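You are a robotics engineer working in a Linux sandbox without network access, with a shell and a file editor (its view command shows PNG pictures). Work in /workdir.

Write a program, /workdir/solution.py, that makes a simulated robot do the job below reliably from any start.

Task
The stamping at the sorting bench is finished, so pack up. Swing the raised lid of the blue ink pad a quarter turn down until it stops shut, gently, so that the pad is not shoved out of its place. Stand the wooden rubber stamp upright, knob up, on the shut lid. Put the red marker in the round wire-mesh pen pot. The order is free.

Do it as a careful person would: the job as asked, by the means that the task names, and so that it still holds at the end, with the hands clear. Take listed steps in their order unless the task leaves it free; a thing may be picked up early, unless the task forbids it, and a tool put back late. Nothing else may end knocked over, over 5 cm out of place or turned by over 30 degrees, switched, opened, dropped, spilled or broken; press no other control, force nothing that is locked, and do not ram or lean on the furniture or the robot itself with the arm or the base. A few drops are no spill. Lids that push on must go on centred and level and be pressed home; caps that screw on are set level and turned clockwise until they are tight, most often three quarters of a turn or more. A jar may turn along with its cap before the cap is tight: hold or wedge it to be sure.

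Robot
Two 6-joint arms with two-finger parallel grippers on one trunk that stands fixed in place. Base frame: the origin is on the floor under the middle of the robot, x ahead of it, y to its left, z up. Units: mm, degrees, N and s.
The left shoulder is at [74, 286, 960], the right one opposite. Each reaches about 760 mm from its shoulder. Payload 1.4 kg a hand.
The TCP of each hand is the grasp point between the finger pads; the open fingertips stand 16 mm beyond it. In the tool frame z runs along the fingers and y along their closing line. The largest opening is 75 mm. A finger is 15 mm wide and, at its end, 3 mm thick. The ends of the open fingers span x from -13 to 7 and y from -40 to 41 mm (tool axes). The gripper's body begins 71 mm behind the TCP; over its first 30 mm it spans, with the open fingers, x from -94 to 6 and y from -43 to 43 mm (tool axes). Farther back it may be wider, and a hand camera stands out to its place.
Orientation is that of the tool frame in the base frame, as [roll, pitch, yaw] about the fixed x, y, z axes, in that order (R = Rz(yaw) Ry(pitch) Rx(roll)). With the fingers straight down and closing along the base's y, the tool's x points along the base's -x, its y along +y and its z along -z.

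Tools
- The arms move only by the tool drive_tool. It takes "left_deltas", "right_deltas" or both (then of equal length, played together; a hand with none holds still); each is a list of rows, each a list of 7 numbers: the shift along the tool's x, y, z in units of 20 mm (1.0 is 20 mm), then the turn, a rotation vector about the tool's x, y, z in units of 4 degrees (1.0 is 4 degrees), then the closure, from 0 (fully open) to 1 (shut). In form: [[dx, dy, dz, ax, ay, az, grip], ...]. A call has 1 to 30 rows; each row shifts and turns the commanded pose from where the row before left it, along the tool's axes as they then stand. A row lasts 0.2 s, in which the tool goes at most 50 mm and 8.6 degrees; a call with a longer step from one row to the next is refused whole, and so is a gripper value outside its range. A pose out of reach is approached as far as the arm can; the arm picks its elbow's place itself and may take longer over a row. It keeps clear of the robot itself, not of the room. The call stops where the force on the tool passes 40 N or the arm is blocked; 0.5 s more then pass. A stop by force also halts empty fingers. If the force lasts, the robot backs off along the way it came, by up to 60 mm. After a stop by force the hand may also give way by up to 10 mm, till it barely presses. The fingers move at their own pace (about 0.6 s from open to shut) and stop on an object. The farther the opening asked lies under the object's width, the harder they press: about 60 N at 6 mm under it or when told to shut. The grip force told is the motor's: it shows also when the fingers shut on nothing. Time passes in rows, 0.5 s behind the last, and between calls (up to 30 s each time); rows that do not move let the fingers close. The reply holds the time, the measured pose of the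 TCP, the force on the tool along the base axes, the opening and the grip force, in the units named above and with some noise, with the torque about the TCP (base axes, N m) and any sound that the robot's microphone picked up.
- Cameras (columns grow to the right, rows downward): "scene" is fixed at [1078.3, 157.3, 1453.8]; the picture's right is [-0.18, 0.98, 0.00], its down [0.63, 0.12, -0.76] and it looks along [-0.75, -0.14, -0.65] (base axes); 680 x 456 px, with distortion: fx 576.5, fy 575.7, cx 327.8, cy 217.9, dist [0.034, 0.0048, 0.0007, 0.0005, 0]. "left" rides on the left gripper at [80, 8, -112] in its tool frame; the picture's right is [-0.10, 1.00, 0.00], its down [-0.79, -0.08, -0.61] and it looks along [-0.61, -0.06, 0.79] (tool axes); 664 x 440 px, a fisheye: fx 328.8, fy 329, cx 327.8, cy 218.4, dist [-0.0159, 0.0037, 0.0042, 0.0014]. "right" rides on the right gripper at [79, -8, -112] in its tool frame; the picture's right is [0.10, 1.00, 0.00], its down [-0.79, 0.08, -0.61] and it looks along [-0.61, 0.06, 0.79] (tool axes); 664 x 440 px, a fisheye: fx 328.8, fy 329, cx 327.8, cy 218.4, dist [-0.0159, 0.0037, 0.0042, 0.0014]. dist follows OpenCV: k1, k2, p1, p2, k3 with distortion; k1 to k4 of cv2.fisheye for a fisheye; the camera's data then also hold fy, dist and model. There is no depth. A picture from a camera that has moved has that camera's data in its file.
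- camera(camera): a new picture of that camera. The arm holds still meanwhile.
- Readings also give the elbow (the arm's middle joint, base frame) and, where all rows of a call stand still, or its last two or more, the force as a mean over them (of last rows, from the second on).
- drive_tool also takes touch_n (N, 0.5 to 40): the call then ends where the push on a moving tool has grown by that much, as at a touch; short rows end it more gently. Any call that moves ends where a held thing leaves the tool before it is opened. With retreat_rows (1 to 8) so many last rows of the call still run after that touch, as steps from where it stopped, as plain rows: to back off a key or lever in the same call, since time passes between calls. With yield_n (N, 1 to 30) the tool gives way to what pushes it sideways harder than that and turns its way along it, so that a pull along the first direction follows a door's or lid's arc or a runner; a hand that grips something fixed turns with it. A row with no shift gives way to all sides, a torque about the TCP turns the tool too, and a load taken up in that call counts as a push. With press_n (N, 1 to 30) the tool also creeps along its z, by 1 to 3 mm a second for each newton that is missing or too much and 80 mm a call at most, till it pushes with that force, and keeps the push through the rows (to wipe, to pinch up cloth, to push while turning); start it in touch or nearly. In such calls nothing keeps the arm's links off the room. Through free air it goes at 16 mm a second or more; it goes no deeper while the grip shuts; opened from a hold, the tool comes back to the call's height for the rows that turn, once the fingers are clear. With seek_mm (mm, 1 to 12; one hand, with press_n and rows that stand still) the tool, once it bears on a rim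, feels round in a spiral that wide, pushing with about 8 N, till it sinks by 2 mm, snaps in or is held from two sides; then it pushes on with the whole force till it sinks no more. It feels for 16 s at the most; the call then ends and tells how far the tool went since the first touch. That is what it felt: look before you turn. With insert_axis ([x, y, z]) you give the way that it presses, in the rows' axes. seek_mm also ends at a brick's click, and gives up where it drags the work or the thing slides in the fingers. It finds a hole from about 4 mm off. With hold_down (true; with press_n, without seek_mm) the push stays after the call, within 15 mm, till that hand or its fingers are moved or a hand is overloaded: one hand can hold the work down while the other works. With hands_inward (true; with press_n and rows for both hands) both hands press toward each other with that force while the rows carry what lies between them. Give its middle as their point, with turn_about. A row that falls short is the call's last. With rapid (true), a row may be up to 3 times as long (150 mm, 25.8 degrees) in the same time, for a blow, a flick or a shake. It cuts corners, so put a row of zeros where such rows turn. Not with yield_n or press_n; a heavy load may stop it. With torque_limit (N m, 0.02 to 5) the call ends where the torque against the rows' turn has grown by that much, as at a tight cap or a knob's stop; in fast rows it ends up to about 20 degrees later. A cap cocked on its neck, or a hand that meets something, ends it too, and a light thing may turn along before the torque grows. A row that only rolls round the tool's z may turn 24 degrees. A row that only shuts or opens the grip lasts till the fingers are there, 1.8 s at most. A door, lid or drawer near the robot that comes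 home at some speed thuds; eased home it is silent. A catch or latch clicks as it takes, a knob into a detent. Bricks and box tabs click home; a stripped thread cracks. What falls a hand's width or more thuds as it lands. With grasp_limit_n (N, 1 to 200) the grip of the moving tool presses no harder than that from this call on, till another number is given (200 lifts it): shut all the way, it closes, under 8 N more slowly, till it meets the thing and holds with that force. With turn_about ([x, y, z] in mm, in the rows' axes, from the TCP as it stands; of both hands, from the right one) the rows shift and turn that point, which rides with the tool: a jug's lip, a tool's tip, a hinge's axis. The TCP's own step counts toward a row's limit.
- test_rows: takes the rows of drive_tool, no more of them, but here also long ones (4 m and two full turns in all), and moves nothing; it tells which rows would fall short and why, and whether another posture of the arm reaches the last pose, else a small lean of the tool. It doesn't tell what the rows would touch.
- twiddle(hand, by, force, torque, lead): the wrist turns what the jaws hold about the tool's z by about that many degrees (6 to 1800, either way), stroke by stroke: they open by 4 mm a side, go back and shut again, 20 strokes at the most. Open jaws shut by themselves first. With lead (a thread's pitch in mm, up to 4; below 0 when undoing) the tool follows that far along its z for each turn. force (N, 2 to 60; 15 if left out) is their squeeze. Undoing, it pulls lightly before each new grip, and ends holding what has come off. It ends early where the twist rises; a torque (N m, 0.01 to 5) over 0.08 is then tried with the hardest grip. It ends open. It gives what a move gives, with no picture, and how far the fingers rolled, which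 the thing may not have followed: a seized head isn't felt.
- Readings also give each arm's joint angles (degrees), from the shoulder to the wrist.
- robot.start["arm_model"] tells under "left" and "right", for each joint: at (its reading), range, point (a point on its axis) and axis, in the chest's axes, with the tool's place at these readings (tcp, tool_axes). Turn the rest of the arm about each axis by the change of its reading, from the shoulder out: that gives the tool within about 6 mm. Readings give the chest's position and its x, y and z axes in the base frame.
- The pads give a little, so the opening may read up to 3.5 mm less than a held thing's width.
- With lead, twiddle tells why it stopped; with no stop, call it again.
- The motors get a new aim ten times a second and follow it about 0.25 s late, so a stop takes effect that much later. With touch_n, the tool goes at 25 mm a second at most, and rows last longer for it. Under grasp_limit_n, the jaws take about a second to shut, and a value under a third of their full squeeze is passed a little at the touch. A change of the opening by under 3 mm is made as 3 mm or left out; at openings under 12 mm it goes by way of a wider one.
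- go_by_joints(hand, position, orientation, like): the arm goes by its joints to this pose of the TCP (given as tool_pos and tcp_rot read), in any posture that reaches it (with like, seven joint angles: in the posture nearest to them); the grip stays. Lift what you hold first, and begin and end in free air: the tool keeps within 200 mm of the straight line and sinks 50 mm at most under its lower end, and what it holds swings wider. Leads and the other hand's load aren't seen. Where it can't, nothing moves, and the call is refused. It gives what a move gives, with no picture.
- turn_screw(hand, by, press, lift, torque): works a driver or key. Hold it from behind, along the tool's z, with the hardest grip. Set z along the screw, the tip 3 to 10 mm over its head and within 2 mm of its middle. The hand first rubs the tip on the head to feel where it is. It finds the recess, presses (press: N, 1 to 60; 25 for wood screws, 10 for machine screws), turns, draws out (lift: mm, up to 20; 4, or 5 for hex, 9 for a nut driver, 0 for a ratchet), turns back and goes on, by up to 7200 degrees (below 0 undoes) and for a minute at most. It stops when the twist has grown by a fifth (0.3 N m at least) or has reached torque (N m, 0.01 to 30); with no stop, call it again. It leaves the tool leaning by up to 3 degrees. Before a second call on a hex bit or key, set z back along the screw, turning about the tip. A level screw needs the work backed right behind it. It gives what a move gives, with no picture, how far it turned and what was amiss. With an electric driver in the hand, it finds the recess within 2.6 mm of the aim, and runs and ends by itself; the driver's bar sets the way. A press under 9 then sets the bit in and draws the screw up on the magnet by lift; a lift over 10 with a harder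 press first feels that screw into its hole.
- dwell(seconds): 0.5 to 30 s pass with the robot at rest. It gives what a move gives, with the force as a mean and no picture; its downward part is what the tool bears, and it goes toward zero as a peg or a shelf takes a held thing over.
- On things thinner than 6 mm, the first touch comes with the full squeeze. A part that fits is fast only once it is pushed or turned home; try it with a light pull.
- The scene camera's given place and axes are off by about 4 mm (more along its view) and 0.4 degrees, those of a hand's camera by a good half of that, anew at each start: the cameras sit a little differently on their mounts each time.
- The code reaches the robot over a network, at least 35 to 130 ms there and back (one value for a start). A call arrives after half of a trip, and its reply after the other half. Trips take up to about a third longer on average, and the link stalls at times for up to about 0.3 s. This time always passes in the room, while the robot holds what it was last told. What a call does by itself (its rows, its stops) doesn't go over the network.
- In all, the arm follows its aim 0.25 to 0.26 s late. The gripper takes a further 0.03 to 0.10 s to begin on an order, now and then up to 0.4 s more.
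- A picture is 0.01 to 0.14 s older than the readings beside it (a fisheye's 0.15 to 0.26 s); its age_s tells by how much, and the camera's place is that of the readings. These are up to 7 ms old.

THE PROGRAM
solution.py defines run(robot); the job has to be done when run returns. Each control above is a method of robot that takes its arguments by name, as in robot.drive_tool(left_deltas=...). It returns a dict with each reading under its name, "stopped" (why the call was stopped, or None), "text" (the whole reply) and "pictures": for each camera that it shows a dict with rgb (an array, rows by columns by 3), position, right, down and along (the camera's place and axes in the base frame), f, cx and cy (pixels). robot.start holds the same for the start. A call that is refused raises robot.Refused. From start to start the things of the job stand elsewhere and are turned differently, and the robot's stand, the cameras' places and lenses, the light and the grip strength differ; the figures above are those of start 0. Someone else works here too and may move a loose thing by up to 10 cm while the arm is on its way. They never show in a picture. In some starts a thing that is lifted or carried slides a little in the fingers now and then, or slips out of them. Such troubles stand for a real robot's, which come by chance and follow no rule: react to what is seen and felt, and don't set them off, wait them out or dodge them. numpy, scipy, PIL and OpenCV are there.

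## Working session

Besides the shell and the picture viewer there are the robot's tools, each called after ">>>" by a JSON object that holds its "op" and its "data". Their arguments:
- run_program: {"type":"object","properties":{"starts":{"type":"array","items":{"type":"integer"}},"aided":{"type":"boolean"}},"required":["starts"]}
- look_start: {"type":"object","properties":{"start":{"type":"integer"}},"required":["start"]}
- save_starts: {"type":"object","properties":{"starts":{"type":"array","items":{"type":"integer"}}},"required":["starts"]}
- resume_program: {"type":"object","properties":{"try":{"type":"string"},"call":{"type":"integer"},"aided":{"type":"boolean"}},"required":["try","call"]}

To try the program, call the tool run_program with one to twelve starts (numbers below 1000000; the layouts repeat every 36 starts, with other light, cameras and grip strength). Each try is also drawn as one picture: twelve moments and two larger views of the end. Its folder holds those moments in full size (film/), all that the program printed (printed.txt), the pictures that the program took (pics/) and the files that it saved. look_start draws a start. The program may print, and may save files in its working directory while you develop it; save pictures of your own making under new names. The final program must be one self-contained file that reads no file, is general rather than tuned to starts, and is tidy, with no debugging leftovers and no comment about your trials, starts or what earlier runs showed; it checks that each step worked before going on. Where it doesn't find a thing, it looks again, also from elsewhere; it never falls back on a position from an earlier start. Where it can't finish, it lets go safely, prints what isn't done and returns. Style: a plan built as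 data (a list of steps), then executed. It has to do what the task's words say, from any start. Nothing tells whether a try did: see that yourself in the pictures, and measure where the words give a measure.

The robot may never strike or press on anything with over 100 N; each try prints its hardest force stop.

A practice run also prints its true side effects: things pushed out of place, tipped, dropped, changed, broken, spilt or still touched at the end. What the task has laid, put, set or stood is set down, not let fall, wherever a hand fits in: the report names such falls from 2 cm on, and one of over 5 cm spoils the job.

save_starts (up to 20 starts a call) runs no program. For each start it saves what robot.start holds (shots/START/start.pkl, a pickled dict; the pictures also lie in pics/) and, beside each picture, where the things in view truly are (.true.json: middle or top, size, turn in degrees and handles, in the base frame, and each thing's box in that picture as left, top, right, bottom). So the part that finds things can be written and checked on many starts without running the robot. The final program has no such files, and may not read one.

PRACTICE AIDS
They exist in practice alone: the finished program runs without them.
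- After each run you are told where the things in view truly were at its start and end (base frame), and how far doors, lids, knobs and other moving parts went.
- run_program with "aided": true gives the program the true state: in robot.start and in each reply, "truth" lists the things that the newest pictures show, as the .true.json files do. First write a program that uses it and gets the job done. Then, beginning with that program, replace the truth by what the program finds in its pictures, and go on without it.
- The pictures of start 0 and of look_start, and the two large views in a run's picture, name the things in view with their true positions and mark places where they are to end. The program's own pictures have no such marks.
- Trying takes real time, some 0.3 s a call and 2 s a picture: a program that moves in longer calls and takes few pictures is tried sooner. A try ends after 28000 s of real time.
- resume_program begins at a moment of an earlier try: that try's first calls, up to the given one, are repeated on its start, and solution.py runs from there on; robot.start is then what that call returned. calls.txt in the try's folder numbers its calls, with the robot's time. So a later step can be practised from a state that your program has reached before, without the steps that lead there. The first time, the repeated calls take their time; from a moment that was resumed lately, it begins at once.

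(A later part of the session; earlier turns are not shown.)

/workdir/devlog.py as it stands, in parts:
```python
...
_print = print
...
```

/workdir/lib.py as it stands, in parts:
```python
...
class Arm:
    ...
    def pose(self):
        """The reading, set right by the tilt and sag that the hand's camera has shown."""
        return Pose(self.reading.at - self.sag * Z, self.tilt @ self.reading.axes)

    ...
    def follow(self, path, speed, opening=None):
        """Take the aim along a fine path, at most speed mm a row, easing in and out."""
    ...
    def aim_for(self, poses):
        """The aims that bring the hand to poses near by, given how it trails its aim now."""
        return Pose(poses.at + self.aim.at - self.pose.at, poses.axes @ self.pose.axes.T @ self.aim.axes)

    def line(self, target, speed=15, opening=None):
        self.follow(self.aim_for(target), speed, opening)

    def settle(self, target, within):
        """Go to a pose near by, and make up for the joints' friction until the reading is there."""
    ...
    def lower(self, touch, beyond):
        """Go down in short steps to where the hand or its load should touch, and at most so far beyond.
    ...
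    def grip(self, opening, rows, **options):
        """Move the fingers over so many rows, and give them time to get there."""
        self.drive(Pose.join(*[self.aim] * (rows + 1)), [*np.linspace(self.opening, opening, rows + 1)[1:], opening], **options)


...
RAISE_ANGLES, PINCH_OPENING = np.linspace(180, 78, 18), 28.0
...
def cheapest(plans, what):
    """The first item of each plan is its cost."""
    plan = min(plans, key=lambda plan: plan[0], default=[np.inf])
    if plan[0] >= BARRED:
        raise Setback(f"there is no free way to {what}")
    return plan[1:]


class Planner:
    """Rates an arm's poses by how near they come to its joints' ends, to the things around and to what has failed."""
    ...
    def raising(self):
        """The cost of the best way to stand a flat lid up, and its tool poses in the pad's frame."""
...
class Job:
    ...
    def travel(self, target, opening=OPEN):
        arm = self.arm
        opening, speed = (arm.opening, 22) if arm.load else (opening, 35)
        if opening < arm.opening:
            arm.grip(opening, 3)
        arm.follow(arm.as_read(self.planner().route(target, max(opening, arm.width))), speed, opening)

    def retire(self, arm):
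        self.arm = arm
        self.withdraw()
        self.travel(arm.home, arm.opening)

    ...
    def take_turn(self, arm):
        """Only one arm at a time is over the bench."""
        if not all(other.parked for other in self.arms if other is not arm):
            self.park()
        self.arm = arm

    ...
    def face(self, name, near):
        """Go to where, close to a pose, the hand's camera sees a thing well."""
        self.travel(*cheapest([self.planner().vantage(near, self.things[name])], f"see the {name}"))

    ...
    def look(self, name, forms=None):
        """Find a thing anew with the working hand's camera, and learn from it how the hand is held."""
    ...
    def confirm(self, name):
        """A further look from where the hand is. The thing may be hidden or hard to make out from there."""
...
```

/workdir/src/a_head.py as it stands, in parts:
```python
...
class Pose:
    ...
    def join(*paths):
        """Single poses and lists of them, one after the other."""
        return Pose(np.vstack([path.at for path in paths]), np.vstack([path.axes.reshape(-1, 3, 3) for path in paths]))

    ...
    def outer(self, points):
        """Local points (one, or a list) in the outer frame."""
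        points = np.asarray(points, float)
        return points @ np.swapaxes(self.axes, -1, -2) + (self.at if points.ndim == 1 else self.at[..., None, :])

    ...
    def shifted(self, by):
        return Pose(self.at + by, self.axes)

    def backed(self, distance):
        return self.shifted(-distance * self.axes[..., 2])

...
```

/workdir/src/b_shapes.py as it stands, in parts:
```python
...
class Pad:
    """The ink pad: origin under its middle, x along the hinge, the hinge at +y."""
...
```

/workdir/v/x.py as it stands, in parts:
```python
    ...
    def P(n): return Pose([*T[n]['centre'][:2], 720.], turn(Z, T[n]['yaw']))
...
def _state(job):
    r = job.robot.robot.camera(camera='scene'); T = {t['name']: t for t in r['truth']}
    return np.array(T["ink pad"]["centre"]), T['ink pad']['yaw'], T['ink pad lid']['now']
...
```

```bash
cd /workdir; cat src/e_plan.py
```

```text
# ---------------------------------------------------------------- planning

BENCH, BARRED = "bench", 1000.0
CLUTTER_HEIGHT, ROUTE_LIFTS = 70.0, (0, 25, 55, 95, 150)
ROBOT_FRONT = np.array([450 * Y, -450 * Y, 250 * X])
PUSH_RADIUS, PUSH_START = 52.0, OPEN_PAD.lid_angle + 42
RAISE_ANGLES, PINCH_OPENING = np.linspace(180, 78, 18), 28.0
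GOAL, ENTRY = 0, 1


class Things(dict):
    """The last sighting of each thing, by name."""

    def __missing__(self, name):
        raise Setback(f"the {name} was not found")


class Area:
    """The convex hull of points, seen from above."""

    def __init__(self, points):
        self.edges = ConvexHull(np.vstack(points)[:, :2]).equations

    def beyond(self, points):
        return (points[..., :2] @ self.edges[:, :2].T + self.edges[:, 2]).max(-1)


def heading_of(direction):
    return np.degrees(np.arctan2(direction[1], direction[0]))


def tip_depth(axes):
    """How far the fingertips reach below the TCP."""
    return -(axes[..., 2, :] @ (FINGERTIP * [1, 0, 1]).T).min(-1)


def tips_at(points, axes):
    """Tool poses with the fingertips' ends over the points, and their lowest corners level with them."""
    return Pose(points - axes @ [0, 0, 16.0] * [1, 1, 0] + tip_depth(axes)[..., None] * Z, axes)


def stances(bearing):
    """The choices for the tool's axes where only the fingertips matter, and a cost for each."""
    swing, pitch, roll = grid(range(-60, 61, 20), range(0, 61, 10), range(-90, 91, 30))
    return hand_axes(bearing + swing, pitch, roll), np.square(pitch / 45) + np.square(swing / 120) + np.square(roll / 120)


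def cheapest(plans, what):
    """The first item of each plan is its cost."""
    plan = min(plans, key=lambda plan: plan[0], default=[np.inf])
    if plan[0] >= BARRED:
        raise Setback(f"there is no free way to {what}")
    return plan[1:]


class Planner:
    """Rates an arm's poses by how near they come to its joints' ends, to the things around and to what has failed."""

    def __init__(self, arm, things, other_arm=()):
        self.arm, self.things = arm, things
        self.robot = TRUNK + [Ball(ball[:3], ball[3] + 8) for ball in other_arm]
        seen = [*things.values(), arm.load.origin] if arm.load else things.values()
        corners = [thing.place + (thing.shape.span + 40) * turn(Z, range(0, 360, 45)) @ X for thing in seen]
        self.among_things, self.uncluttered = Area(corners or [ROBOT_FRONT]), Area([*corners, ROBOT_FRONT])

    def clearance(self, balls, but=()):
        points = balls[..., :3]
        gaps = [solid.distance(points) for solid in self.robot]
        if BENCH not in but:
            gaps.append(points[..., 2] - BENCH_Z)
        for name, thing in self.things.items():
            if name not in but:
                gaps += [solid.distance(thing.pose.inner(points)) for solid in thing.shape.solids]
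        return (np.min(gaps, axis=0) - balls[..., 3]).min(-1)

    def trespass(self, balls):
        """How deep balls dip into the clutter that may stand beyond the things of the job."""
        depths = np.minimum(self.uncluttered.beyond(balls), BENCH_Z + CLUTTER_HEIGHT - balls[..., 2])
        return np.maximum(depths + balls[..., 3], 0).max(-1)

    def strain(self, poses, opening, touching=(), load=None):
        """A cost for each pose, BARRED or more where it won't do. Only fingertips and load may near what is named."""
        angles, slack = self.arm.linkage.inverse(self.arm.as_read(poses))
        cost, able = np.square(np.maximum(16 - slack, 0) / 7) + BARRED * (slack < 1.5), slack > -1
        cost[~able] += BARRED
        failures = sum(np.linalg.norm(poses.axes - axes, axis=(-2, -1)) < 0.45 for axes in self.arm.axes_at_setbacks)
        cost += np.maximum(failures - 1, 0)
        if not able.any():
            return cost
        hand, links = self.arm.linkage.balls(angles[able], opening)
        held = (load.shape.name,) if load else ()
        gaps = [self.clearance(hand[:, :2 * TIP_BALLS], (*touching, *held)), self.clearance(hand[:, 2 * TIP_BALLS:], held),
                self.clearance(links[:, 4:], held),
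                np.linalg.norm(links[..., :3] - hand[:, -1:, :3], axis=-1).min(-1) - links[0, 0, 3] - hand[0, -1, 3]]
        if load:
            burden = carried(poses[able], load.balls)
            gaps.append(self.clearance(burden, (*touching, *held)))
            cost[able] += np.square(np.maximum(self.among_things.beyond(burden.mean(1)) + 30, 0) / 30)
        gaps = np.array(gaps)
        cost[able] += np.square(np.maximum(28 - gaps, 0) / 12).sum(0) + BARRED * (gaps.min(0) < 1)
        cost[able] += np.square(self.trespass(hand) / 15)
        return cost

    def route(self, end, opening):
        """A fine path to a pose: straight or by the joints, as low as is safe."""
        start, linkage, shares = self.arm.pose, self.arm.linkage, np.linspace(0, 1, 25)
        options = []
        for rise, fall, by_joints in product(ROUTE_LIFTS, ROUTE_LIFTS, (False, True)):
            a, b = start.shifted(rise * Z), end.shifted(fall * Z)
            ends = linkage.inverse(Pose.join(a, b))[0]
            across = linkage.forward(ends[0] + np.outer(shares, ends[1] - ends[0]))[0] if by_joints else a.toward(b, shares)
            path = Pose.join(start.toward(a, shares[:-1:4]), across, b.toward(end, shares[4::4]))
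            costs = self.strain(path, opening, (), self.arm.load)
            gone, left = (separation(path, pose) for pose in (start, end))
            excess = costs - np.maximum(costs[0] * (gone < 90), costs[-1] * (left < 12))
            if abs(np.diff(linkage.inverse(path)[0], axis=0)).max() < 25:
                options.append((2 * excess.max() + (rise + fall) / 60 + 0.4 * by_joints, path))
        return cheapest(options, f"move the {self.arm.side} hand")[0]

    def vantage(self, near, thing):
        """The cost and the pose, close to the one given and with its axes, from which the hand sees a thing best."""
        x, y, z = grid(np.arange(-140, 141, 20), np.arange(-140, 141, 20), np.arange(0, 121, 20))
        opening = self.arm.width if self.arm.load else OPEN
        poses, lens = near.shifted(np.column_stack([x, y, z])), self.arm.lens(opening, self.arm.load)
        lens.blind = cv2.dilate(lens.blind.astype(np.uint8), np.ones((31, 31))) > 0
        outline = thing.pose.outer(thing.shape.template(thing.pose.inner((near @ lens.camera).at), 12).points)
        points = poses.inverse().outer(outline)
        seen = lens.sees(points) & ~CROSSBEAM.covers((poses @ lens.camera).at[:, None], outline, False)
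        sight = lens.camera.inner(points.mean(1))
        cost = 8 * (1 - seen.mean(1)) + (np.hypot(x, y) + z) / 100 + 3 * (1 - unit(sight)[:, 2])
        cost += np.maximum(185 - np.linalg.norm(sight, axis=1), 0) / 25 + np.linalg.norm(poses.at - self.arm.pose.at, axis=1) / 500
        best = np.argsort(cost)[:400]
        cost = cost[best] + self.strain(poses[best], opening, (), self.arm.load)
        return cost.min(), poses[best[cost.argmin()]]

    def without_lid(self):
        return Planner(self.arm, {**self.things, Pad.name: self.things[Pad.name]._replace(shape=SHUT_PAD)})

    def push(self):
        """The cost and the tool's axes of the best way to swing the lid shut."""
        pad = self.things[Pad.name]
        axes, cost = stances(heading_of(pad.place - self.arm.base))
        path = push_path(pad.pose, axes, np.linspace(PUSH_START, 0, 6))
        cost += self.without_lid().strain(path, 0, (Pad.name, BENCH)).max(1) + self.strain(path[:, 0], 0, (Pad.name,))
        cost += self.strain(path[:, 0].shifted(50 * Z), 0)
        flanks = FLANKS @ np.swapaxes(axes, 1, 2)
        overhang = np.max(flanks @ -pad.pose.axes[:, 1] / np.maximum(flanks[..., 2], 1), axis=1)
        cost += 1.5 * np.square(np.maximum(overhang, 0))
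        return cost.min(), axes[cost.argmin()]

    def raising(self):
        """The cost of the best way to stand a flat lid up, and its tool poses in the pad's frame."""
        pad, around, touching = self.things[Pad.name].pose, self.without_lid(), (Pad.name, BENCH)
        pinches, askew, cost = lid_pinches()
        firsts = pad @ Pose(tips_at(pinches.outer(16 * Z), turn(X, askew) @ pinches.axes).at, turn(X, askew) @ pinches.axes)
        cost += around.strain(firsts, PINCH_OPENING, touching) + self.strain(firsts.shifted(40 * Z), PINCH_OPENING)
        able, plans = cost < BARRED, [(np.inf, None)]
        for swivel, pivot in product(SWIVELS, PIVOTS) if able.any() else ():
            paths = raise_paths(pinches[able], askew[able], swivel, pivot)
            total = cost[able] + around.strain(pad @ paths[2::3], 0, touching).max(0) + np.square(swivel / 9) + np.square(pivot / 12)
            plans.append((total.min(), paths[:, total.argmin()], swivel, pivot, askew[able][total.argmin()]))
        return min(plans, key=lambda plan: plan[0])

    def set_down(self, errand, load, as_held=False):
        """The cost and the number of the best of an errand's goals for a load, or of those that need little turning."""
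        goals, entries, cost = errand.goals(self.things)
        hands = goals @ load.pose.inverse()
        cost = cost + BARRED * (hands.axes[:, 2, 2] > -np.cos(np.radians(errand.lean)))
        if as_held:
            turns = angle_between(hands, self.arm.pose)
            cost = cost + np.square(turns / 20) + BARRED * (turns > 40)
        cost = cost + self.strain(entries @ load.pose.inverse(), errand.free, (errand.target,), load)
        able = cost < BARRED
        if able.any():
            cost[able] += self.strain(hands[able], errand.free, (errand.target, BENCH), load)
            cost[able] += self.strain(hands[able].backed(45), errand.free, (errand.name,)) / 2
            cost[able] += angle_between(goals[able], load.origin.pose) / 120
        return cost.min(), cost.argmin()

    def carry(self, errand):
        """The cost of the best way to run an errand, and the number of its grasp."""
        thing = self.things[errand.name]
        grasps, cost = errand.grasps(thing.pose)
        cost = cost + self.strain(grasps, errand.wide, (errand.name, BENCH))
        cost += self.strain(grasps.shifted(45 * Z), errand.wide, (errand.name,))
        best = np.inf, 0
        for i in np.argsort(cost)[:120]:
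            if cost[i] >= min(best[0] - 1, BARRED):
                break
            held = grasps[i].inverse() @ thing.pose
            best = min(best, (cost[i] + self.set_down(errand, Load(thing, held, held))[0], i))
        return best


def round_hinge(pad, height, radius, angles):
    """Points on an arc about the hinge's line, at angles that count like the lid's."""
    angles = np.radians(angles)[:, None]
    return pad.outer([0, Pad.HALF_WIDTH, height] + radius * (np.sin(angles) * Z - np.cos(angles) * Y))


def push_path(pad, axes, angles):
    """Tool poses that take the shut fingertips over the back of the lid, for each choice of axes and each angle."""
    return tips_at(round_hinge(pad, Pad.TOP, PUSH_RADIUS, angles), axes[..., None, :, :])


SWIVELS, PIVOTS, ASKEW = (0, 12, -12, 24, -24), (6, 12, 18, 24, 30), (-20, -10, 0, 10, 20)
def lid_pinches():
    """Tool poses in a flat pad's frame with the fingertips astride the lid's low far wall, how far askew each starts, and a cost."""
    x, flip, pitch, askew = grid([-34, 0, 34], [0, 180], range(-35, 51, 5), ASKEW)
    return tips_at(np.outer(x, X) + [0, 106, 4], hand_axes(flip, pitch)), askew, np.square(pitch / 35) + np.square(askew / 12) + abs(x) / 50


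def raise_paths(pinches, askew, swivel, pivot):
    """Tool poses that carry those pinches round the hinge while the pad swivels. For the last degrees the wall pivots in them."""
    turned, hinge = 180 - RAISE_ANGLES[:, None], Pose([0, Pad.HALF_WIDTH, Pad.HINGE_Z])
    held = np.minimum(turned, turned[-1] - pivot)
    pads = turn(Z, swivel * held / held[-1])
    lids = Pose(np.zeros(3), pads) @ hinge @ Pose(np.zeros(3), turn(X, turned)) @ hinge.inverse()
    axes = pads @ turn(X, held + askew * ramp(turned, 36, 0)) @ pinches.axes
    return Pose((lids @ pinches).outer(16 * Z) - 16 * axes[..., 2], axes)


# The choices for taking a thing: tool poses and a cost for each.

def stamp_grasps(stamp):
    """Round the knob and square to the stem, a little deep; no deeper than the bench lets the fingertips go."""
    heading, pitch = grid(range(0, 360, 15), range(-30, 61, 10))
    axes, knob = hand_axes(heading, pitch), stamp.outer(Stamp.KNOB)
    at = knob + 4 * axes[:, :, 2] + 7 * axes[:, :, 0]
    at[:, 2] = np.maximum(at[:, 2], BENCH_Z + 1 + tip_depth(axes))
    skew = abs(axes[:, :, 1] @ stamp.axes[:, 2])
    return Pose(at, axes), np.square(pitch / 45) + (pitch < 0) + 40 * np.square(skew) + BARRED * (skew > 0.25)


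def marker_grasps(marker):
    """Across the barrel near either end, with the fingertips on the bench."""
    along, pitch, flip = grid([24, 34, 44, 78, 112], np.arange(-40, 41, 5), [0, 180])
    axes = hand_axes(heading_of(marker.axes[:, 2]) + flip, pitch)
    at = marker.outer(np.outer(along, Z)) - 11 * axes[:, :, 2]
    at[:, 2] = BENCH_Z + tip_depth(axes)
    return Pose(at, axes), np.square(pitch / 45) + np.minimum(abs(along - 34) / 30, 1)


# The choices for setting it down: its poses there, those from which it is lowered, and a cost for each.

def on_lid(things):
    """The stamp upright in the middle of the lid, best with its block along the pad."""
    yaw = np.arange(0, 360, 15.0)
    goals = things[Pad.name].pose @ Pose(Pad.TOP * Z, turn(Z, yaw))
    return goals, goals.shifted(25 * Z), 3 * np.square(np.sin(np.radians(yaw)))


def in_pot(things):
    """The marker on the pot's floor, either end down and near upright; it enters by the middle of the rim."""
    lean, bearing, spin, flip = grid([0, 9, 18], range(0, 360, 45), range(0, 360, 15), [0, 1])
    lean, bearing, spin, flip = (column[(lean > 0) | (bearing == 0)] for column in (lean, bearing, spin, flip))
    pot, axes = things[Pot.name].pose.at, turn(Z, bearing) @ turn(Y, lean) @ turn(Z, spin)
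    ends = Pose(np.outer(flip, Z) * Marker.LENGTH, turn(X, 180 * flip))
    feet = pot + 4 * Z - axes[:, :, 2] * [1, 1, 0] * Pot.HEIGHT / 2
    return Pose(feet, axes) @ ends, Pose(pot + (Pot.HEIGHT + 24) * Z, axes) @ ends, np.square(lean / 14)


def on_bench(things, origin, near):
    """A thing as it lay but shifted and turned, on the bench between the other things, best near a given place."""
    places = [origin.place] + [thing.place for name, thing in things.items() if name != origin.shape.name]
    spots = np.array([origin.place] + [(a + b + c) / 3 for a, b, c in combinations_with_replacement(places, 3)]) * [1, 1, 0]
    spot, yaw = grid(range(len(spots)), range(0, 360, 45))
    spots = spots[spot.astype(int)]
    goals = Pose(spots, turn(Z, yaw)) @ origin.pose.shifted(-origin.place * [1, 1, 0])
    return goals, goals.shifted(35 * Z), np.hypot(*(spots - near)[:, :2].T) / 50


# How a thing is taken and where it goes: how far the hand may lean and still see that place, the openings
# to take it and to let it go, its width in the grip, and the ways it may lie once it has been handled.
Errand = namedtuple("Errand", "name grasps target goals lean wide free width forms")
MARKER_TO_POT = Errand(Marker.name, marker_grasps, Pot.name, in_pot, 180, 44.0, 36.0, (8.0, 19.0), [MARKER])
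STAMP_TO_LID = Errand(Stamp.name, stamp_grasps, Pad.name, on_lid, 68, 66.0, 56.0, (24.0, 37.0), [STAMP, STAMP_ON_SIDE, STAMP_ON_END])
ERRANDS = {errand.name: errand for errand in (MARKER_TO_POT, STAMP_TO_LID)}
```

```bash
cd /workdir; cat exp4.py exp12.py exp16.py; cat mk.sh build.sh; cat t_pinch5.py t_pinch.py
```

```text
# experiment harness: resumes with the true places as first beliefs
def _truth_things(job):
    r = job.robot.camera(camera='scene'); T = {t['name']: t for t in r['truth']}
    def P(n): return Pose([*T[n]['centre'][:2], 720.], turn(Z, T[n]['yaw']))
    a = T['ink pad lid']['now']
    job.things[Pad.name] = Sighting(FLAT_PAD if a > 130 else OPEN_PAD if a > 30 else SHUT_PAD, P(Pad.name)); job.forms[Pad.name] = [job.things[Pad.name].shape]
    job.things[Stamp.name] = Sighting(STAMP, P(Stamp.name)); job.things[Pot.name] = Sighting(POT, P(Pot.name))
    R = turn(Z, T[Marker.name]['yaw'] + 90); job.things[Marker.name] = Sighting(MARKER, Pose(P(Marker.name).at + R @ X * 7.75, R) @ MARKER.rest)
def _tell(job, cam='scene'):
    job.view(None if cam == 'scene' else job.arm); T = {t['name']: t for t in job.robot.last['truth']}
    print('truth', [(T[n]['centre'], T[n].get('now', T[n].get('yaw'))) for n in ('ink pad', 'ink pad lid') if n in T])
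def _exp(robot):
    job = Job(robot); _truth_things(job)
    job.raise_lid(); _tell(job)
_run = _exp
VARIANTS = [1, 2]
def _state(job):
    r = job.robot.robot.camera(camera='scene'); T = {t['name']: t for t in r['truth']}
    return np.array(T["ink pad"]["centre"]), T['ink pad']['yaw'], T['ink pad lid']['now']
def _knock(job):
    _truth_things(job); pad = job.things[Pad.name]
    if pad.shape is not OPEN_PAD: return
    mirror = Things({**job.things, Pad.name: pad._replace(pose=pad.pose @ Pose([0, 72, 0], turn(Z, 180)))})
    axes, arm = cheapest([(*Planner(arm, mirror).push(), arm) for arm in job.arms], "knock")
    job.take_turn(arm); path = push_path(mirror[Pad.name].pose, axes, np.linspace(132, 60, 10)); job.things[Pad.name] = pad._replace(shape=SHUT_PAD)
    job.travel(path[0].shifted(60 * Z), 0.); arm.follow(arm.as_read(path), 8); arm.line(arm.pose.shifted(60 * Z)); job.park()
def _exp(robot):
    global V
    job = Job(robot)
    for V in VARIANTS:
        job.attempt([(_knock,)]); a = _state(job)
        if a[2] < 170: job.attempt([(_knock,)]); a = _state(job)
        if a[2] < 170: _print('not flat', a[2]); break
        _truth_things(job); n = job.robot.n; job.attempt([(Job.raise_lid,)]); job.park(); b = _state(job)
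        _print(V, '#', n, 'lid', b[2], 'pad', ((b[0] - a[0]) @ turn(Z, a[1]))[:2].round(), (b[1] - a[1] + 180) % 360 - 180)
_run = _exp
def _raise(self):
    self.forms[Pad.name] = PAD_FORMS
    way, swivel, slip, arm = cheapest([(*Planner(arm, self.things).raising(), arm) for arm in self.arms], "reach the flat lid")
    self.take_turn(arm)
    def path(): return self.things[Pad.name].pose @ way
    self.face(Pad.name, path()[0].shifted(100 * Z))
    self.look(Pad.name)
    self.travel(path()[0].shifted(50 * Z), PINCH_OPENING)
    self.confirm(Pad.name)
    arm.settle(path()[0].shifted(22 * Z), 3)
    self.confirm(Pad.name)
    h = arm.lower(path()[0], 12)
    a0 = _state(self); out = []; P = self.things[Pad.name].pose
    def note(tag):
        s = _state(self); d = (s[0] - a0[0]) @ P.axes
        out.append(f'{tag}: lid{s[2]:.0f} pad{d.round().astype(int).tolist()} yaw{(s[1] - a0[1] + 180) % 360 - 180:.0f} w{arm.width} g{LOG["moves"][-1]["g"]:.0f} lag{((arm.reading.at - arm.aim.at) @ P.axes).round().astype(int).tolist()}'.replace(', ', ','))
    try:
        arm.grip(0.0, 8, grasp_limit_n=1); note('pinch')
        aims = arm.aim_for(path().shifted(arm.pose.at - path()[0].at))
        hinge = P.outer([0, 36, 8]); tips = aims.outer(16 * Z); radial = unit(((tips - hinge) @ P.axes) * [0, 1, 1]) @ P.axes.T
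        aims = aims.shifted(np.outer(np.interp(RAISE_ANGLES, [100, 125, 165, 180], [-4, 7, 7, 0]), Z))
        for i, j in ((1, 6), (6, 11), (11, 14), (14, 16), (16, 18)):
            arm.follow(aims[i:j], 8); note(f'{RAISE_ANGLES[j - 1]:.0f}')
    finally:
        arm.grip(12, 4, grasp_limit_n=200); note('open'); arm.line(arm.pose.backed(40), 8); note('back')
        _print(arm.side, 'wall', way[0].outer(16 * Z).round().astype(int).tolist(), 'z', way[0].axes[:, 2].round(1).tolist(), 'swivel', swivel, 'slip', slip, f'h {h:.1f}', '\n  ' + '\n  '.join(out))
    self.retire(arm)
Job.raise_lid = _raise
VARIANTS = [1]
#!/bin/bash
cd /workdir; ./build.sh; cat lib.py devlog.py $1 > solution.py; python -c "import solution"
#!/bin/bash
cd /workdir; cat src/[a-z]_*.py > ${1:-lib.py}
from t_pinch import *
import lib
SETS=[((12,),(0,),(0,12,-12,24,-24)),((12,),(-20,0,20),(0,12,-12,24,-24)),((24,),(-20,0,20),(0,12,-12,24,-24)),((36,),(-20,0,20),(0,12,-12,24,-24)),((48,),(-20,0,20),(0,12,-12,24,-24)),((36,),(-30,-15,0,15,30),(0,12,-12,24,-24)),((36,),(-20,0,20),(0,))]
def two(k):
    s=scene(k)
    if not s: return
    W,A=s; p=W[Pad.name].pose; r=[]
    for lib.PIVOTS,lib.ASKEW,lib.SWIVELS in SETS:
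        r.append(min(Planner(a,W).raising()[0] for a in A))
    return r,f'{k} {p.at[:2].round()} {heading_of(p.axes[:,1]):.0f} {np.minimum(r,999).round().astype(int).tolist()}'
if __name__=='__main__':
    R=[]
    with mp.Pool(2) as p:
        for s in p.imap(two,eval(sys.argv[1])):
            if s:
                R.append(s[0])
                if s[0][2]>900: print(s[1],flush=True)
    R=np.array(R); print(len(R),(R<900).mean(0).round(2))
from t_plan import *
def scene(k):
    i=k%36; rng=np.random.default_rng(k)
    r=FakeRobot(i); W=world(i); pad=W[Pad.name].pose
    for _ in range(50):
        a=np.radians(rng.uniform(-50,50)); d=rng.uniform(55,95)
        p=pad@Pose([d*np.sin(a),-d*np.cos(a),0],turn(Z,rng.uniform(-15,15)))
        pts=p.outer(np.array(list(product([-55,0,55],[-36,0,36,72,108],[5.]))))
        if p.at[0]<600 and all(min(s.distance(W[n].pose.inner(pts)).min() for s in W[n].shape.solids)>12 for n in W if n!=Pad.name): break
    else: return None
    W[Pad.name]=Sighting(FLAT_PAD,p); return W,[Arm(r,h) for h in ('left','right')]
def one(k):
    s=scene(k)
    if not s: return
    W,A=s; p=W[Pad.name].pose; t=time.time()
    plans=[(*Planner(a,W).handover(b),a) for a,b in (A,A[::-1])]
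    b=min(plans,key=lambda p:p[0]); d=''
    if b[0]<BARRED: d=f'{b[-1].side} wall {b[1].outer(16*Z).round().astype(int).tolist()} z {b[1].axes[:,2].round(1).tolist()} angle {b[2]} start {b[4]:.0f} pz {(b[3][:,2]@p.axes).round(1).tolist()}'
    return b[0],f'{k} {p.at[:2].round()} {heading_of(p.axes[:,1]):.0f} {[round(float(x[0]),1) for x in plans]} {d} {time.time()-t:.1f}s'
if __name__=='__main__':
    R=[]
    with mp.Pool(2) as p:
        for s in p.imap(one,eval(sys.argv[1])):
            if s:
                R.append(s[0])
                if len(sys.argv)<3 or s[0]>float(sys.argv[2]): print(s[1],flush=True)
    R=np.array(R); print(len(R),(R<BARRED).mean(0),(R<20).mean(0))
```

```bash
cd /workdir; ls -d runs/051*; for d in runs/051*; do echo $d; cat $d/printed.txt | head -30; done; cat devlog.py
```

```text
runs/051_start0
runs/051_start11
runs/051_start14
runs/051_start19
runs/051_start2
runs/051_start20
runs/051_start21
runs/051_start24
runs/051_start4
runs/051_start6
runs/051_start0
right wall [-53, 84, 8] z [-0.0, -0.6, -0.8] swivel -24 slip 30 h -6.0 
  pinch: lid180 pad[-4,0,0] yaw0 w2.3 g6 lag[4,-9,5]
  150: lid156 pad[-7,11,0] yaw-8 w2.3 g6 lag[0,1,0]
  120: lid127 pad[-6,6,-1] yaw-17 w2.5 g6 lag[1,-1,4]
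  102: lid124 pad[-8,0,-1] yaw-21 w2.5 g5 lag[3,3,8]
  90: lid125 pad[-12,-10,-1] yaw-21 w2.5 g5 lag[4,3,7]
  78: lid126 pad[-15,-20,-1] yaw-21 w2.5 g5 lag[4,3,8]
  open: lid180 pad[-15,-19,-1] yaw-21 w13.1 g0 lag[2,0,2]
  back: lid180 pad[-15,-19,-1] yaw-21 w13.1 g0 lag[3,-1,4]
1 # 9 lid 180.0 pad [-11. -31.] -22.0
runs/051_start11
right wall [-34, 106, 8] z [0.6, 0.0, -0.8] swivel -12 slip 12 h -1.5 
  pinch: lid180 pad[2,-2,0] yaw2 w2.3 g6 lag[8,-1,4]
  150: lid148 pad[-7,0,-1] yaw-2 w2.3 g5 lag[-1,0,3]
  120: lid121 pad[-5,2,-1] yaw-7 w2.3 g5 lag[-1,1,4]
  102: lid108 pad[-2,-1,-1] yaw-9 w2.7 g5 lag[2,0,9]
  90: lid92 pad[2,-1,-1] yaw-11 w2.3 g5 lag[0,0,5]
  78: lid81 pad[3,-2,-1] yaw-11 w2.7 g5 lag[3,0,6]
  open: lid79 pad[3,-2,-1] yaw-11 w12.5 g0 lag[1,-1,4]
  back: lid79 pad[3,-2,-1] yaw-11 w12.5 g0 lag[2,0,4]
1 # 16 lid 79.4 pad [ 7. -3.] -12.0
runs/051_start14
right wall [53, 84, 7] z [-0.0, -0.5, -0.9] swivel 0 slip 24 h -0.4 
  pinch: lid180 pad[-1,-1,0] yaw0 w6.9 g1 lag[-2,0,4]
  150: lid156 pad[1,-1,1] yaw0 w2.0 g22 lag[5,1,-6]
  120: lid131 pad[-6,-3,3] yaw-2 w2.0 g23 lag[1,1,1]
  102: lid108 pad[-10,-5,0] yaw-3 w2.0 g23 lag[-1,2,4]
  90: lid108 pad[-11,-13,0] yaw-3 w2.0 g22 lag[-2,2,4]
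  78: lid108 pad[-11,-23,-1] yaw-3 w2.0 g23 lag[-2,1,4]
  open: lid180 pad[-12,-22,-1] yaw-3 w12.7 g0 lag[-2,1,4]
  back: lid180 pad[-12,-22,-1] yaw-3 w12.7 g0 lag[-2,1,4]
1 # 9 lid 180.0 pad [-14. -21.] -3.0
runs/051_start19
right wall [34, 106, 6] z [0.3, 0.0, -0.9] swivel 0 slip 12 h 2.8 
  pinch: lid180 pad[0,-2,0] yaw1 w2.3 g5 lag[5,2,6]
  150: lid154 pad[-7,-5,0] yaw1 w2.5 g5 lag[-4,1,-7]
  120: lid126 pad[0,-6,2] yaw1 w2.5 g5 lag[2,0,3]
  102: lid106 pad[0,-7,-1] yaw1 w2.5 g4 lag[3,1,5]
  90: lid94 pad[-2,-7,-1] yaw2 w2.3 g4 lag[3,1,5]
  78: lid84 pad[-3,-9,-1] yaw1 w2.7 g6 lag[3,0,7]
  open: lid83 pad[-3,-9,-1] yaw1 w12.2 g0 lag[2,0,6]
  back: lid83 pad[-3,-9,-1] yaw1 w12.2 g0 lag[-1,1,-6]
1 # 9 lid 83.1 pad [-2. -8.] 0.0
runs/051_start2
right wall [34, 106, 8] z [-0.6, 0.0, -0.8] swivel 0 slip 12 h 3.6 
  pinch: lid180 pad[-3,-4,0] yaw-1 w2.4 g6 lag[-8,-1,4]
  150: lid153 pad[9,-3,-1] yaw-1 w2.4 g6 lag[2,1,-7]
  120: lid120 pad[7,0,1] yaw-1 w2.4 g6 lag[0,0,1]
  102: lid103 pad[6,-1,-1] yaw-1 w2.2 g4 lag[0,2,4]
  90: lid90 pad[5,-1,-1] yaw0 w2.2 g4 lag[-1,2,6]
  78: lid81 pad[4,-4,-1] yaw-1 w2.6 g6 lag[-3,2,8]
  open: lid80 pad[3,-3,-1] yaw-1 w12.0 g0 lag[-1,2,4]
  back: lid80 pad[3,-3,-1] yaw-1 w12.0 g0 lag[0,4,-9]
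1 # 11 lid 80.4 pad [ 2. -3.] -1.0
runs/051_start20
right wall [53, 84, 8] z [-0.0, -0.5, -0.9] swivel -12 slip 12 h 1.2 
  pinch: lid180 pad[1,-1,0] yaw-1 w2.6 g6 lag[0,-5,5]
  150: lid155 pad[-3,6,0] yaw-5 w2.9 g6 lag[0,0,-4]
  120: lid122 pad[-4,7,0] yaw-10 w2.6 g5 lag[0,-1,-3]
  102: lid104 pad[0,5,-1] yaw-11 w2.6 g4 lag[2,-1,2]
  90: lid92 pad[0,5,-1] yaw-13 w2.6 g5 lag[0,1,2]
  78: lid92 pad[0,-2,-1] yaw-13 w2.6 g5 lag[1,2,4]
  open: lid180 pad[0,-1,-1] yaw-13 w12.2 g0 lag[1,0,2]
  back: lid180 pad[0,-1,-1] yaw-13 w12.2 g0 lag[1,0,2]
1 # 9 lid 180.0 pad [-1. -1.] -13.0
runs/051_start21
left wall [34, 106, 8] z [-0.6, 0.0, -0.8] swivel 0 slip 12 h 0.9 
  pinch: lid180 pad[-5,3,0] yaw-3 w2.7 g5 lag[-7,0,4]
  150: lid156 pad[4,2,-1] yaw-3 w2.3 g5 lag[3,1,-7]
  120: lid120 pad[1,6,-1] yaw-4 w2.3 g5 lag[-1,1,3]
  102: lid106 pad[1,6,-1] yaw-5 w2.3 g5 lag[-1,3,8]
  90: lid94 pad[1,6,-1] yaw-4 w2.3 g4 lag[-3,1,9]
  78: lid82 pad[1,6,-1] yaw-4 w2.7 g5 lag[-4,1,11]
  open: lid180 pad[-2,-2,-1] yaw-6 w11.8 g0 lag[-1,2,4]
  back: lid180 pad[-2,-2,-1] yaw-6 w11.8 g0 lag[1,3,-9]
1 # 9 lid 180.0 pad [-3. -2.] -5.0
runs/051_start24
right wall [-34, 106, 8] z [0.6, 0.0, -0.8] swivel 12 slip 12 h 4.6 
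  pinch: lid180 pad[7,-2,0] yaw4 w2.5 g6 lag[7,2,4]
  150: lid156 pad[-3,-3,-1] yaw8 w2.5 g6 lag[-2,2,-8]
  120: lid121 pad[1,3,0] yaw13 w2.5 g6 lag[0,1,3]
  102: lid104 pad[1,2,-1] yaw15 w2.3 g4 lag[1,3,7]
  90: lid91 pad[2,1,-1] yaw15 w2.3 g4 lag[2,2,7]
  78: lid81 pad[3,0,-1] yaw15 w2.7 g6 lag[2,2,8]
  open: lid82 pad[4,-2,-1] yaw16 w11.6 g0 lag[2,3,9]
  back: lid82 pad[4,-2,-1] yaw16 w11.6 g0 lag[0,3,-8]
1 # 14 lid 82.4 pad [ 5. -2.] 15.0
runs/051_start4
right wall [53, 84, 7] z [-0.0, -0.4, -0.9] swivel 24 slip 30 h 4.8 
  pinch: lid180 pad[5,1,-1] yaw-3 w0.0 g33 lag[-5,-2,4]
  150: lid180 pad[6,1,-1] yaw-4 w0.0 g34 lag[1,0,1]
  120: lid180 pad[6,1,-1] yaw-4 w0.0 g33 lag[1,-1,2]
  102: lid180 pad[6,1,-1] yaw-4 w0.0 g34 lag[0,-1,2]
  90: lid180 pad[6,1,-1] yaw-4 w0.0 g34 lag[-1,0,3]
  78: lid180 pad[6,1,-1] yaw-4 w0.0 g34 lag[-2,-1,3]
  open: lid180 pad[6,1,-1] yaw-4 w11.7 g0 lag[-3,0,4]
  back: lid180 pad[6,1,-1] yaw-4 w11.7 g0 lag[-2,-1,3]
1 # 8 lid 180.0 pad [6. 2.] -4.0
runs/051_start6
right wall [53, 84, 5] z [-0.0, -0.1, -1.0] swivel 0 slip 30 h 5.3 
  pinch: lid180 pad[3,-3,0] yaw0 w2.6 g5 lag[-2,1,4]
  150: lid157 pad[9,-7,0] yaw0 w2.6 g5 lag[2,-1,-5]
  120: lid131 pad[9,-7,-1] yaw0 w2.6 g4 lag[1,2,-2]
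  102: lid120 pad[3,-8,-1] yaw-2 w2.6 g5 lag[-3,4,6]
  90: lid119 pad[2,-15,-1] yaw-3 w2.7 g5 lag[-4,5,5]
  78: lid119 pad[0,-22,-1] yaw-4 w2.7 g5 lag[-4,7,6]
  open: lid180 pad[1,-20,-1] yaw-4 w11.6 g0 lag[3,4,0]
  back: lid180 pad[1,-20,-1] yaw-4 w11.6 g0 lag[4,-1,-7]
1 # 9 lid 180.0 pad [  1. -20.] -4.0


# ======== development only
import pickle, time, traceback, sys
LOG = dict(views=[], moves=[], notes=[])
def _pp(p): return (np.array(p.at), np.array(p.axes))
def _sn(shape): return [k for k in 'OPEN_PAD FLAT_PAD SHUT_PAD MARKER POT FULL_POT STAMP STAMP_ON_LID STAMP_ON_SIDE STAMP_ON_END'.split() if globals()[k] is shape][0]
def _where(): return [f.name for f in traceback.extract_stack() if f.name in Job.__dict__ or f.name in ('lower', 'settle', 'grip')]
def _sg(s): return s and (_sn(s.shape), _pp(s.pose), s.score, s.tilt, s.sag)
class _Spy:
    def __init__(s, robot):
        s.robot, s.start, s.Refused, s.n, s.t = robot, robot.start, robot.Refused, 0, 0
        if 'left' not in s.start['pictures']: s.start = dict(s.start, pictures={c: s.camera(camera=c)['pictures'][c] for c in ('left', 'right')})
    def camera(s, **k):
        s.n += 1; r = s.robot.camera(**k); s.last = r; s.t = r.get('t', s.t); return r
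    def drive_tool(s, **k):
        s.n += 1; r = s.robot.drive_tool(**k); s.t = r['t']
        side = 'left' if 'left_deltas' in k else 'right'
        a = [x for x in JOB.arms if x.side == side][0]; aim = a.aim
        for row in k[side + '_deltas']: aim = aim @ Pose(np.array(row[:3]) * 20, Rotation.from_rotvec(np.array(row[3:6]) * 4, degrees=True).as_matrix())
        LOG['moves'].append(dict(n=s.n, t=r['t'], side=side, aim=_pp(aim), rows=len(k[side + '_deltas']), pos=r[side + '_tool_pos'], rot=r[side + '_tcp_rot'], F=r[side + '_contact_force'], T=r[side + '_wrist_torque'],
            w=r[side + '_gripper_width'], g=r[side + '_grasp_force'], q=r[side + '_joint angles'], stopped=r['stopped'], where=_where(),
            extra={k: v for k, v in r.items() if not k.startswith(('left_', 'right_', 'right joints', 'left joints', 'chest')) and k not in ('text', 't', 'stopped', 'truth', 'pictures')}))
        return r
    def __getattr__(s, n): return getattr(s.robot, n)
_init = Job.__init__
def _i(self, robot):
    global JOB; JOB = self; _init(self, robot)
Job.__init__ = _i
_view = Job.view
def _v(self, arm=None):
    v = _view(self, arm)
    p = dict(v.picture); p['rgb'] = cv2.imencode('.png', np.asarray(p['rgb'], np.uint8))[1]
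    v.entry = dict(n=self.robot.n, t=self.robot.t, cam=arm.side if arm else 'scene', picture=p, tcp=v.tcp, camera=_pp(v.camera), likeliest=v.likeliest, blind=np.packbits(v.blind), truth=self.robot.last.get('truth'), finds=[], notes=[],
        arms={a.side: dict(reading=_pp(a.reading), pose=_pp(a.pose), tilt=a.tilt, sag=a.sag, width=a.width, angles=a.angles, load=a.load and (_sn(a.load.shape), _pp(a.load.pose), _pp(a.load.grasped))) for a in self.arms},
        things={n: _sg(s) for n, s in self.things.items()}, where=_where())
    LOG['views'].append(v.entry); return v
Job.view = _v
def _wrap(name):
    f = getattr(View, name)
    def w(self, *a):
        r = f(self, *a)
        if hasattr(self, 'entry'):
            if name == 'area': self.entry['notes'].append(f'area {r:.0f}')
            else:
                old = a[0] if name == 'find_again' else None
                self.entry['finds'].append(dict(kind=name, old=_sg(old), new=_sg(r[0] if name == 'find_any' and r else r or None), camera=_pp(self.camera), tcp=self.tcp, share=old and self.share_seen(old.shape, old.pose), offset=old and r and r.offset(old), all=self._all)); 
        self._all = []
        return r
    setattr(View, name, w)
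for _n in ('find_again', 'find_any', 'area'): _wrap(_n)
_find = View.find
def _f(self, *a):
    r = _find(self, *a); self._all = getattr(self, '_all', []) + [_sg(x) for x in r]; return r
View.find = _f
_print = print
def print(*a):
    LOG['notes'].append((JOB.robot.n, JOB.robot.t, ' '.join(map(str, a)))); _print(f'#{JOB.robot.n} t{JOB.robot.t:.0f}', *a)
_run = run
def run(robot):
    try: _run(_Spy(robot))
    except Exception: traceback.print_exc(file=sys.stdout)
    finally: pickle.dump(LOG, open('log.pkl', 'wb'))
```

```bash
cd /workdir; cat src/b_shapes.py
```

```text
# ---------------------------------------------------------------- what the things look like

EDGE_BINS = 12
WOOD, RED, SHADED_RED, WHITE, GREY, TIN, FELT, LID, HIDDEN, CLOTH = COLOURS = range(EDGE_BINS, EDGE_BINS + 10)

# Outline points with their tangents, and points that should show a colour, in the thing's own frame.
Template = namedtuple("Template", "points tangents spots colours")


class Box:
    def __init__(self, low, high, pose=ORIGIN):
        self.low, self.high, self.pose = np.array(low, float), np.array(high, float), pose

    def outline(self, eye, step):
        points, tangents = [], []
        for axis, corner in product(range(3), product(*zip(self.low, self.high))):
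            if corner[axis] == self.low[axis] and self.high[axis] - self.low[axis] > 10:
                line = np.outer(spaced(0, self.high[axis] - self.low[axis], step), np.eye(3)[axis]) + corner
                points.append(self.pose.outer(line))
                tangents.append(np.tile(self.pose.axes[:, axis], (len(line), 1)))
        return np.vstack(points), np.vstack(tangents)

    def covers(self, eye, points, beyond):
        """Whether the sight line to each point (with beyond: also past it) runs through the box."""
        start = self.pose.inner(eye)
        ray = self.pose.inner(points) - start + 1e-9
        a, b = (self.low + 0.5 - start) / ray, (self.high - 0.5 - start) / ray
        enter, leave = np.minimum(a, b).max(-1), np.maximum(a, b).min(-1)
        return (enter < leave) & (beyond | (enter < 1))

    def distance(self, points):
        local = self.pose.inner(points)
        return np.linalg.norm(local - np.clip(local, self.low, self.high), axis=-1)


class Ball:
    def __init__(self, middle, radius):
        self.middle, self.radius = np.array(middle, float), radius

    def outline(self, eye, step):
        sight = unit(self.middle - eye)
        spokes = turn(sight, spaced(0, 360, np.degrees(step / self.radius))) @ unit(np.cross(sight, [0.6, 0.7, 0.1]))
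        return self.middle + self.radius * spokes, np.cross(sight, spokes)

    def covers(self, eye, points, beyond):
        ray = unit(points - eye)
        depth = ray @ (self.middle - eye)
        near = np.linalg.norm(eye + depth[:, None] * ray - self.middle, axis=1) < self.radius - 0.5
        return near & (beyond | (depth < np.linalg.norm(points - eye, axis=1)))

    def distance(self, points):
        return np.linalg.norm(points - self.middle, axis=-1) - self.radius


class Post:
    """An upright cylinder."""

    def __init__(self, foot, radius, height):
        self.foot, self.radius, self.height = np.array(foot, float), radius, height

    def distance(self, points):
        x, y, z = np.moveaxis(points - self.foot, -1, 0)
        return np.hypot(np.maximum(np.hypot(x, y) - self.radius, 0), z - np.clip(z, 0, self.height))


CROSSBEAM = Box([-70, -430, 803], [168, 430, 872])
TRUNK = [CROSSBEAM, Post((0, 0, 0), 75, 810), Post((0, 0, 860), 40, 700), Post((60, 300, 860), 48, 130), Post((60, -300, 860), 48, 130)]


def seen_outline(solids, eye, step, silhouette):
    points, tangents = map(np.vstack, zip(*(solid.outline(eye, step) for solid in solids)))
    hidden = np.any([solid.covers(eye, points, silhouette) for solid in solids], axis=0)
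    shown = ~hidden | hidden.all()
    return points[shown], tangents[shown]


def ring(radius, height, step):
    spokes = turn(Z, spaced(0, 360, np.degrees(step / radius))) @ X
    return radius * spokes + height * Z, np.cross(Z, spokes)


def painted(*groups):
    spots = np.vstack([np.reshape(points, (-1, 3)) for _, points in groups]).astype(float)
    return spots, np.concatenate([np.full(np.size(points) // 3, colour) for colour, points in groups])


class Pad:
    """The ink pad: origin under its middle, x along the hinge, the hinge at +y."""
    name = "ink pad"
    HALF_LENGTH, HALF_WIDTH, WIDTH, HINGE_Z, FELT_Z, TOP = 55.0, 36.0, 72.0, 8.0, 10.0, 15.0
    rest, key_spot, key_colour, span = ORIGIN, 8 * Z, TIN, 66.0

    def __init__(self, lid_angle, lid_colour, fair):
        self.lid_angle, self.lid_colour, self.fair = lid_angle, lid_colour, fair
        self.yaws = np.arange(0, 360 if lid_angle else 180, 7.5)
        a, b = self.HALF_LENGTH, self.HALF_WIDTH
        self.lid = Pose(np.array([0, b, self.HINGE_Z]), turn(X, -lid_angle))
        self.solids = [Box([-a, -b, 0], [a, b, self.TOP])] if not lid_angle else [
            Box([-a, -b, 5], [a, b, 7]),
            Box([5.5 - a, 4.5 - b, 8.8], [a - 5.5, b - 4.5, self.FELT_Z]),
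            Box([0.5 - a, 0.5 - 2 * b, 0], [a - 0.5, -1, 7.5], self.lid)]

    def template(self, eye, step):
        face = np.array(list(product([-36, -12, 12, 36], [-18, 18], [self.FELT_Z])))
        lid = self.lid.outer(face - [0, self.HALF_WIDTH, 5])
        behind = 122 if self.lid_angle > 90 else 50
        around = [*product([-35, 35], [-50, behind], [0]), (-69, 0, 0), (69, 0, 0)]
        hidden = self.solids[-1].covers(eye, face, False)
        faces = [(FELT, face[~hidden]), (HIDDEN, face[hidden]), (self.lid_colour, lid[::2])] if self.lid_angle else [(LID, lid)]
        return Template(*seen_outline(self.solids, eye, 2 * step, False), *painted(*faces, (CLOTH, around)))


class FlatLid:
    """The far edges of a lid that lies flat open, which are all that tell it from one that stands."""
    key_spot = Pad.key_spot

    def template(self, eye, step):
        whole = FLAT_PAD.template(eye, step)
        far = whole.points[:, 1] > Pad.HALF_WIDTH + 16
        return whole._replace(points=whole.points[far], tangents=whole.tangents[far])


class Stamp:
    """The stamp: origin under its foot, z up to the knob, x along the block."""
    name = "rubber stamp"
    KNOB, KNOB_RADIUS = 60.5 * Z, 16.3
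    key_spot, key_colour, span = 20 * Z, WOOD, 45.0
    solids = [Box([-30, -15, 3], [30, 15, 16]), Ball(KNOB, KNOB_RADIUS), Ball(47 * Z, 11), Ball(36 * Z, 7), Ball(25 * Z, 8)]
    balls = np.array([[0, 0, 60.5, 17], [0, 0, 36, 12], *product([-22, 0, 22], [-7, 7], [10], [10])], float)

    def __init__(self, rest, fair):
        self.rest, self.fair, self.upright = rest, fair, rest.axes[2, 2] > 0.99
        self.yaws = np.arange(0, 180 if self.upright else 360, 15.0)

    def template(self, eye, step):
        points, tangents = seen_outline(self.solids, eye, step, True)
        middles = np.where(points[:, 2:] > 30, self.KNOB, 12 * Z)
        away = np.cross(tangents, unit(points - eye))
        around = points + 6 * unit(away * np.sum(away * (points - middles), axis=1, keepdims=True))
        around = around[points[:, 2] < 22]
        wood = [*product([-22, 22], [-8, 8], [16]), *product([-8, 8], [-8, 8], [61]), (0, 0, 40), (0, 0, 20)]
        return Template(points, tangents, *painted((WOOD, wood), (CLOTH, around[::max(1, len(around) // 6)])))


class Marker:
    """The marker: origin at the white end, z along it to the cap's end."""
    name = "red marker"
    LENGTH, RADIUS, BARREL = 164.5, 7.0, (20.0, 118.5)
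    rest = Pose(np.array([-LENGTH / 2, 0, RADIUS]), turn(Y, 90))
    key_spot, key_colour, span, yaws, fair = LENGTH / 2 * Z, RED, LENGTH / 2, np.arange(0, 360, 5.0), 0.38
    solids = [Post((0, 0, 0), RADIUS + 1, LENGTH)]
    balls = np.array([[0, 0, z, 8] for z in np.linspace(7, LENGTH - 7, 12)])

    def template(self, eye, step):
        side = unit(np.cross(Z, eye))
        front = np.cross(side, Z) * self.RADIUS

        def along(low, high, offsets, gap):
            return np.array([z * Z + offset * side for z in spaced(low, high, gap) for offset in offsets])

        sides = along(2, self.LENGTH - 2, (-self.RADIUS, self.RADIUS), 3 * step)
        bands = [z * Z + front + offset * side for z in self.BARREL for offset in (-2, 2)]
        ends = [z * Z + front * np.sign((eye[2] - z) * (1 if z else -1)) * -0.8 for z in (0, self.LENGTH)]
        tangents = [Z] * len(sides) + [side] * (len(bands) + len(ends))
        return Template(np.vstack([sides, bands, ends]), np.array(tangents), *painted(
            (WHITE, along(2, 14, (-2, 2), 6) + front), (RED, along(*self.BARREL, (-4, 4), 17) + 0.8 * front),
            (GREY, along(122, self.LENGTH, (-3, 3), 14) + 0.9 * front), (CLOTH, along(0, self.LENGTH, (-14, 14), 55))))


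class Pot:
    """The pen pot: origin under its middle."""
    name = "pen pot"
    RADIUS, HEIGHT = 40.0, 98.0
    rest, key_spot, key_colour, span, yaws, fair = ORIGIN, 2 * Z, GREY, RADIUS, np.zeros(1), 0.32

    def __init__(self, *contents):
        self.solids = [Post((0, 0, 0), self.RADIUS + 1, self.HEIGHT), *contents]

    def template(self, eye, step):
        rim, rim_tangents = ring(self.RADIUS - 1.5, self.HEIGHT - 2, 2 * step)
        across = 2.4 * unit(np.cross(rim_tangents, rim - eye))
        foot, foot_tangents = ring(self.RADIUS, 1.5, step)
        foot[foot @ eye < self.RADIUS ** 2, 2] = 8
        return Template(np.vstack([rim + across, rim - across, foot]), np.vstack([rim_tangents, rim_tangents, foot_tangents]),
                        *painted((GREY, rim[::max(1, len(rim) // 10)]), (GREY, ring(30, 2, 20)[0]), (CLOTH, ring(52, 0, 32)[0])))


SHUT_PAD, OPEN_PAD, FLAT_PAD = PAD_FORMS = Pad(0.0, LID, 0.48), Pad(85.0, TIN, 0.42), Pad(180.0, LID, 0.40)
MARKER, POT, FULL_POT = Marker(), Pot(), Pot(Post(Pot.HEIGHT * Z, 68, 70))
STAMP, STAMP_ON_LID = Stamp(ORIGIN, 0.36), Stamp(Pose(Pad.TOP * Z), 0.36)
STAMP_ON_SIDE, STAMP_ON_END = Stamp(Pose([0, 20, 16], turn(X, 90)), 0.39), Stamp(Pose([-20, 0, 35], turn(Y, 108.5)), 0.43)
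```

```bash
cd /workdir; cat > exp17.py <<'EOF'
def _raise(self):
    global PIVOTS, SWIVELS, ASKEW
    PIVOTS, SWIVELS, ASKEW = (V,), (0,), (0,)
    self.forms[Pad.name] = PAD_FORMS
    plans = [(*Planner(arm, self.things).raising(), arm) for arm in self.arms]
    if min(p[0] for p in plans) > 900:
        SWIVELS, ASKEW = (0, 12, -12), (0, 15, -15)
        plans = [(*Planner(arm, self.things).raising(), arm) for arm in self.arms]
    way, swivel, slip, askew, arm = cheapest(plans, "reach the flat lid")
    self.take_turn(arm)
    def path(): return self.things[Pad.name].pose @ way
    self.face(Pad.name, path()[0].shifted(100 * Z))
    self.look(Pad.name)
    self.travel(path()[0].shifted(50 * Z), PINCH_OPENING)
    self.confirm(Pad.name)
    arm.settle(path()[0].shifted(22 * Z), 3)
    self.confirm(Pad.name)
    h = arm.lower(path()[0], 12)
    a0 = _state(self); out = []; P = self.things[Pad.name].pose
    def note(tag):
        s = _state(self); d = (s[0] - a0[0]) @ P.axes
        out.append(f'{tag}: lid{s[2]:.0f} pad{d.round().astype(int).tolist()} yaw{(s[1] - a0[1] + 180) % 360 - 180:.0f} w{arm.width} lag{((arm.reading.at - arm.aim.at) @ P.axes).round().astype(int).tolist()}'.replace(', ', ','))
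    try:
        for k in range(3):
            arm.grip(0.0, 1, grasp_limit_n=1)
            if arm.width < 5: break
        note(f'pinch{k}')
        aims = arm.aim_for(path().shifted(arm.pose.at - path()[0].at))
        aims = aims.shifted(np.outer(np.interp(RAISE_ANGLES, [102, 122, 165, 180], [-5, 7, 7, 0]), Z))
        for i, j in ((1, 11), (11, 14), (14, 16), (16, 18)):
            arm.follow(aims[i:j], 8); note(f'{RAISE_ANGLES[j - 1]:.0f}')
    finally:
        arm.grip(16, 1); note('open'); arm.line(arm.pose.backed(40), 8); arm.grip(16, 0, grasp_limit_n=200); note('back')
        _print(arm.side, 'wall', way[0].outer(16 * Z).round().astype(int).tolist(), 'z', way[0].axes[:, 2].round(1).tolist(), 'swivel', swivel, 'pivot', slip, 'askew', askew, f'h {h:.1f}', '\n  ' + '\n  '.join(out))
    self.retire(arm)
Job.raise_lid = _raise
VARIANTS = [24, 36]
EOF
cat exp4.py exp12.py exp17.py > v/x.py; ./mk.sh v/x.py
```

```text
(no output)
```

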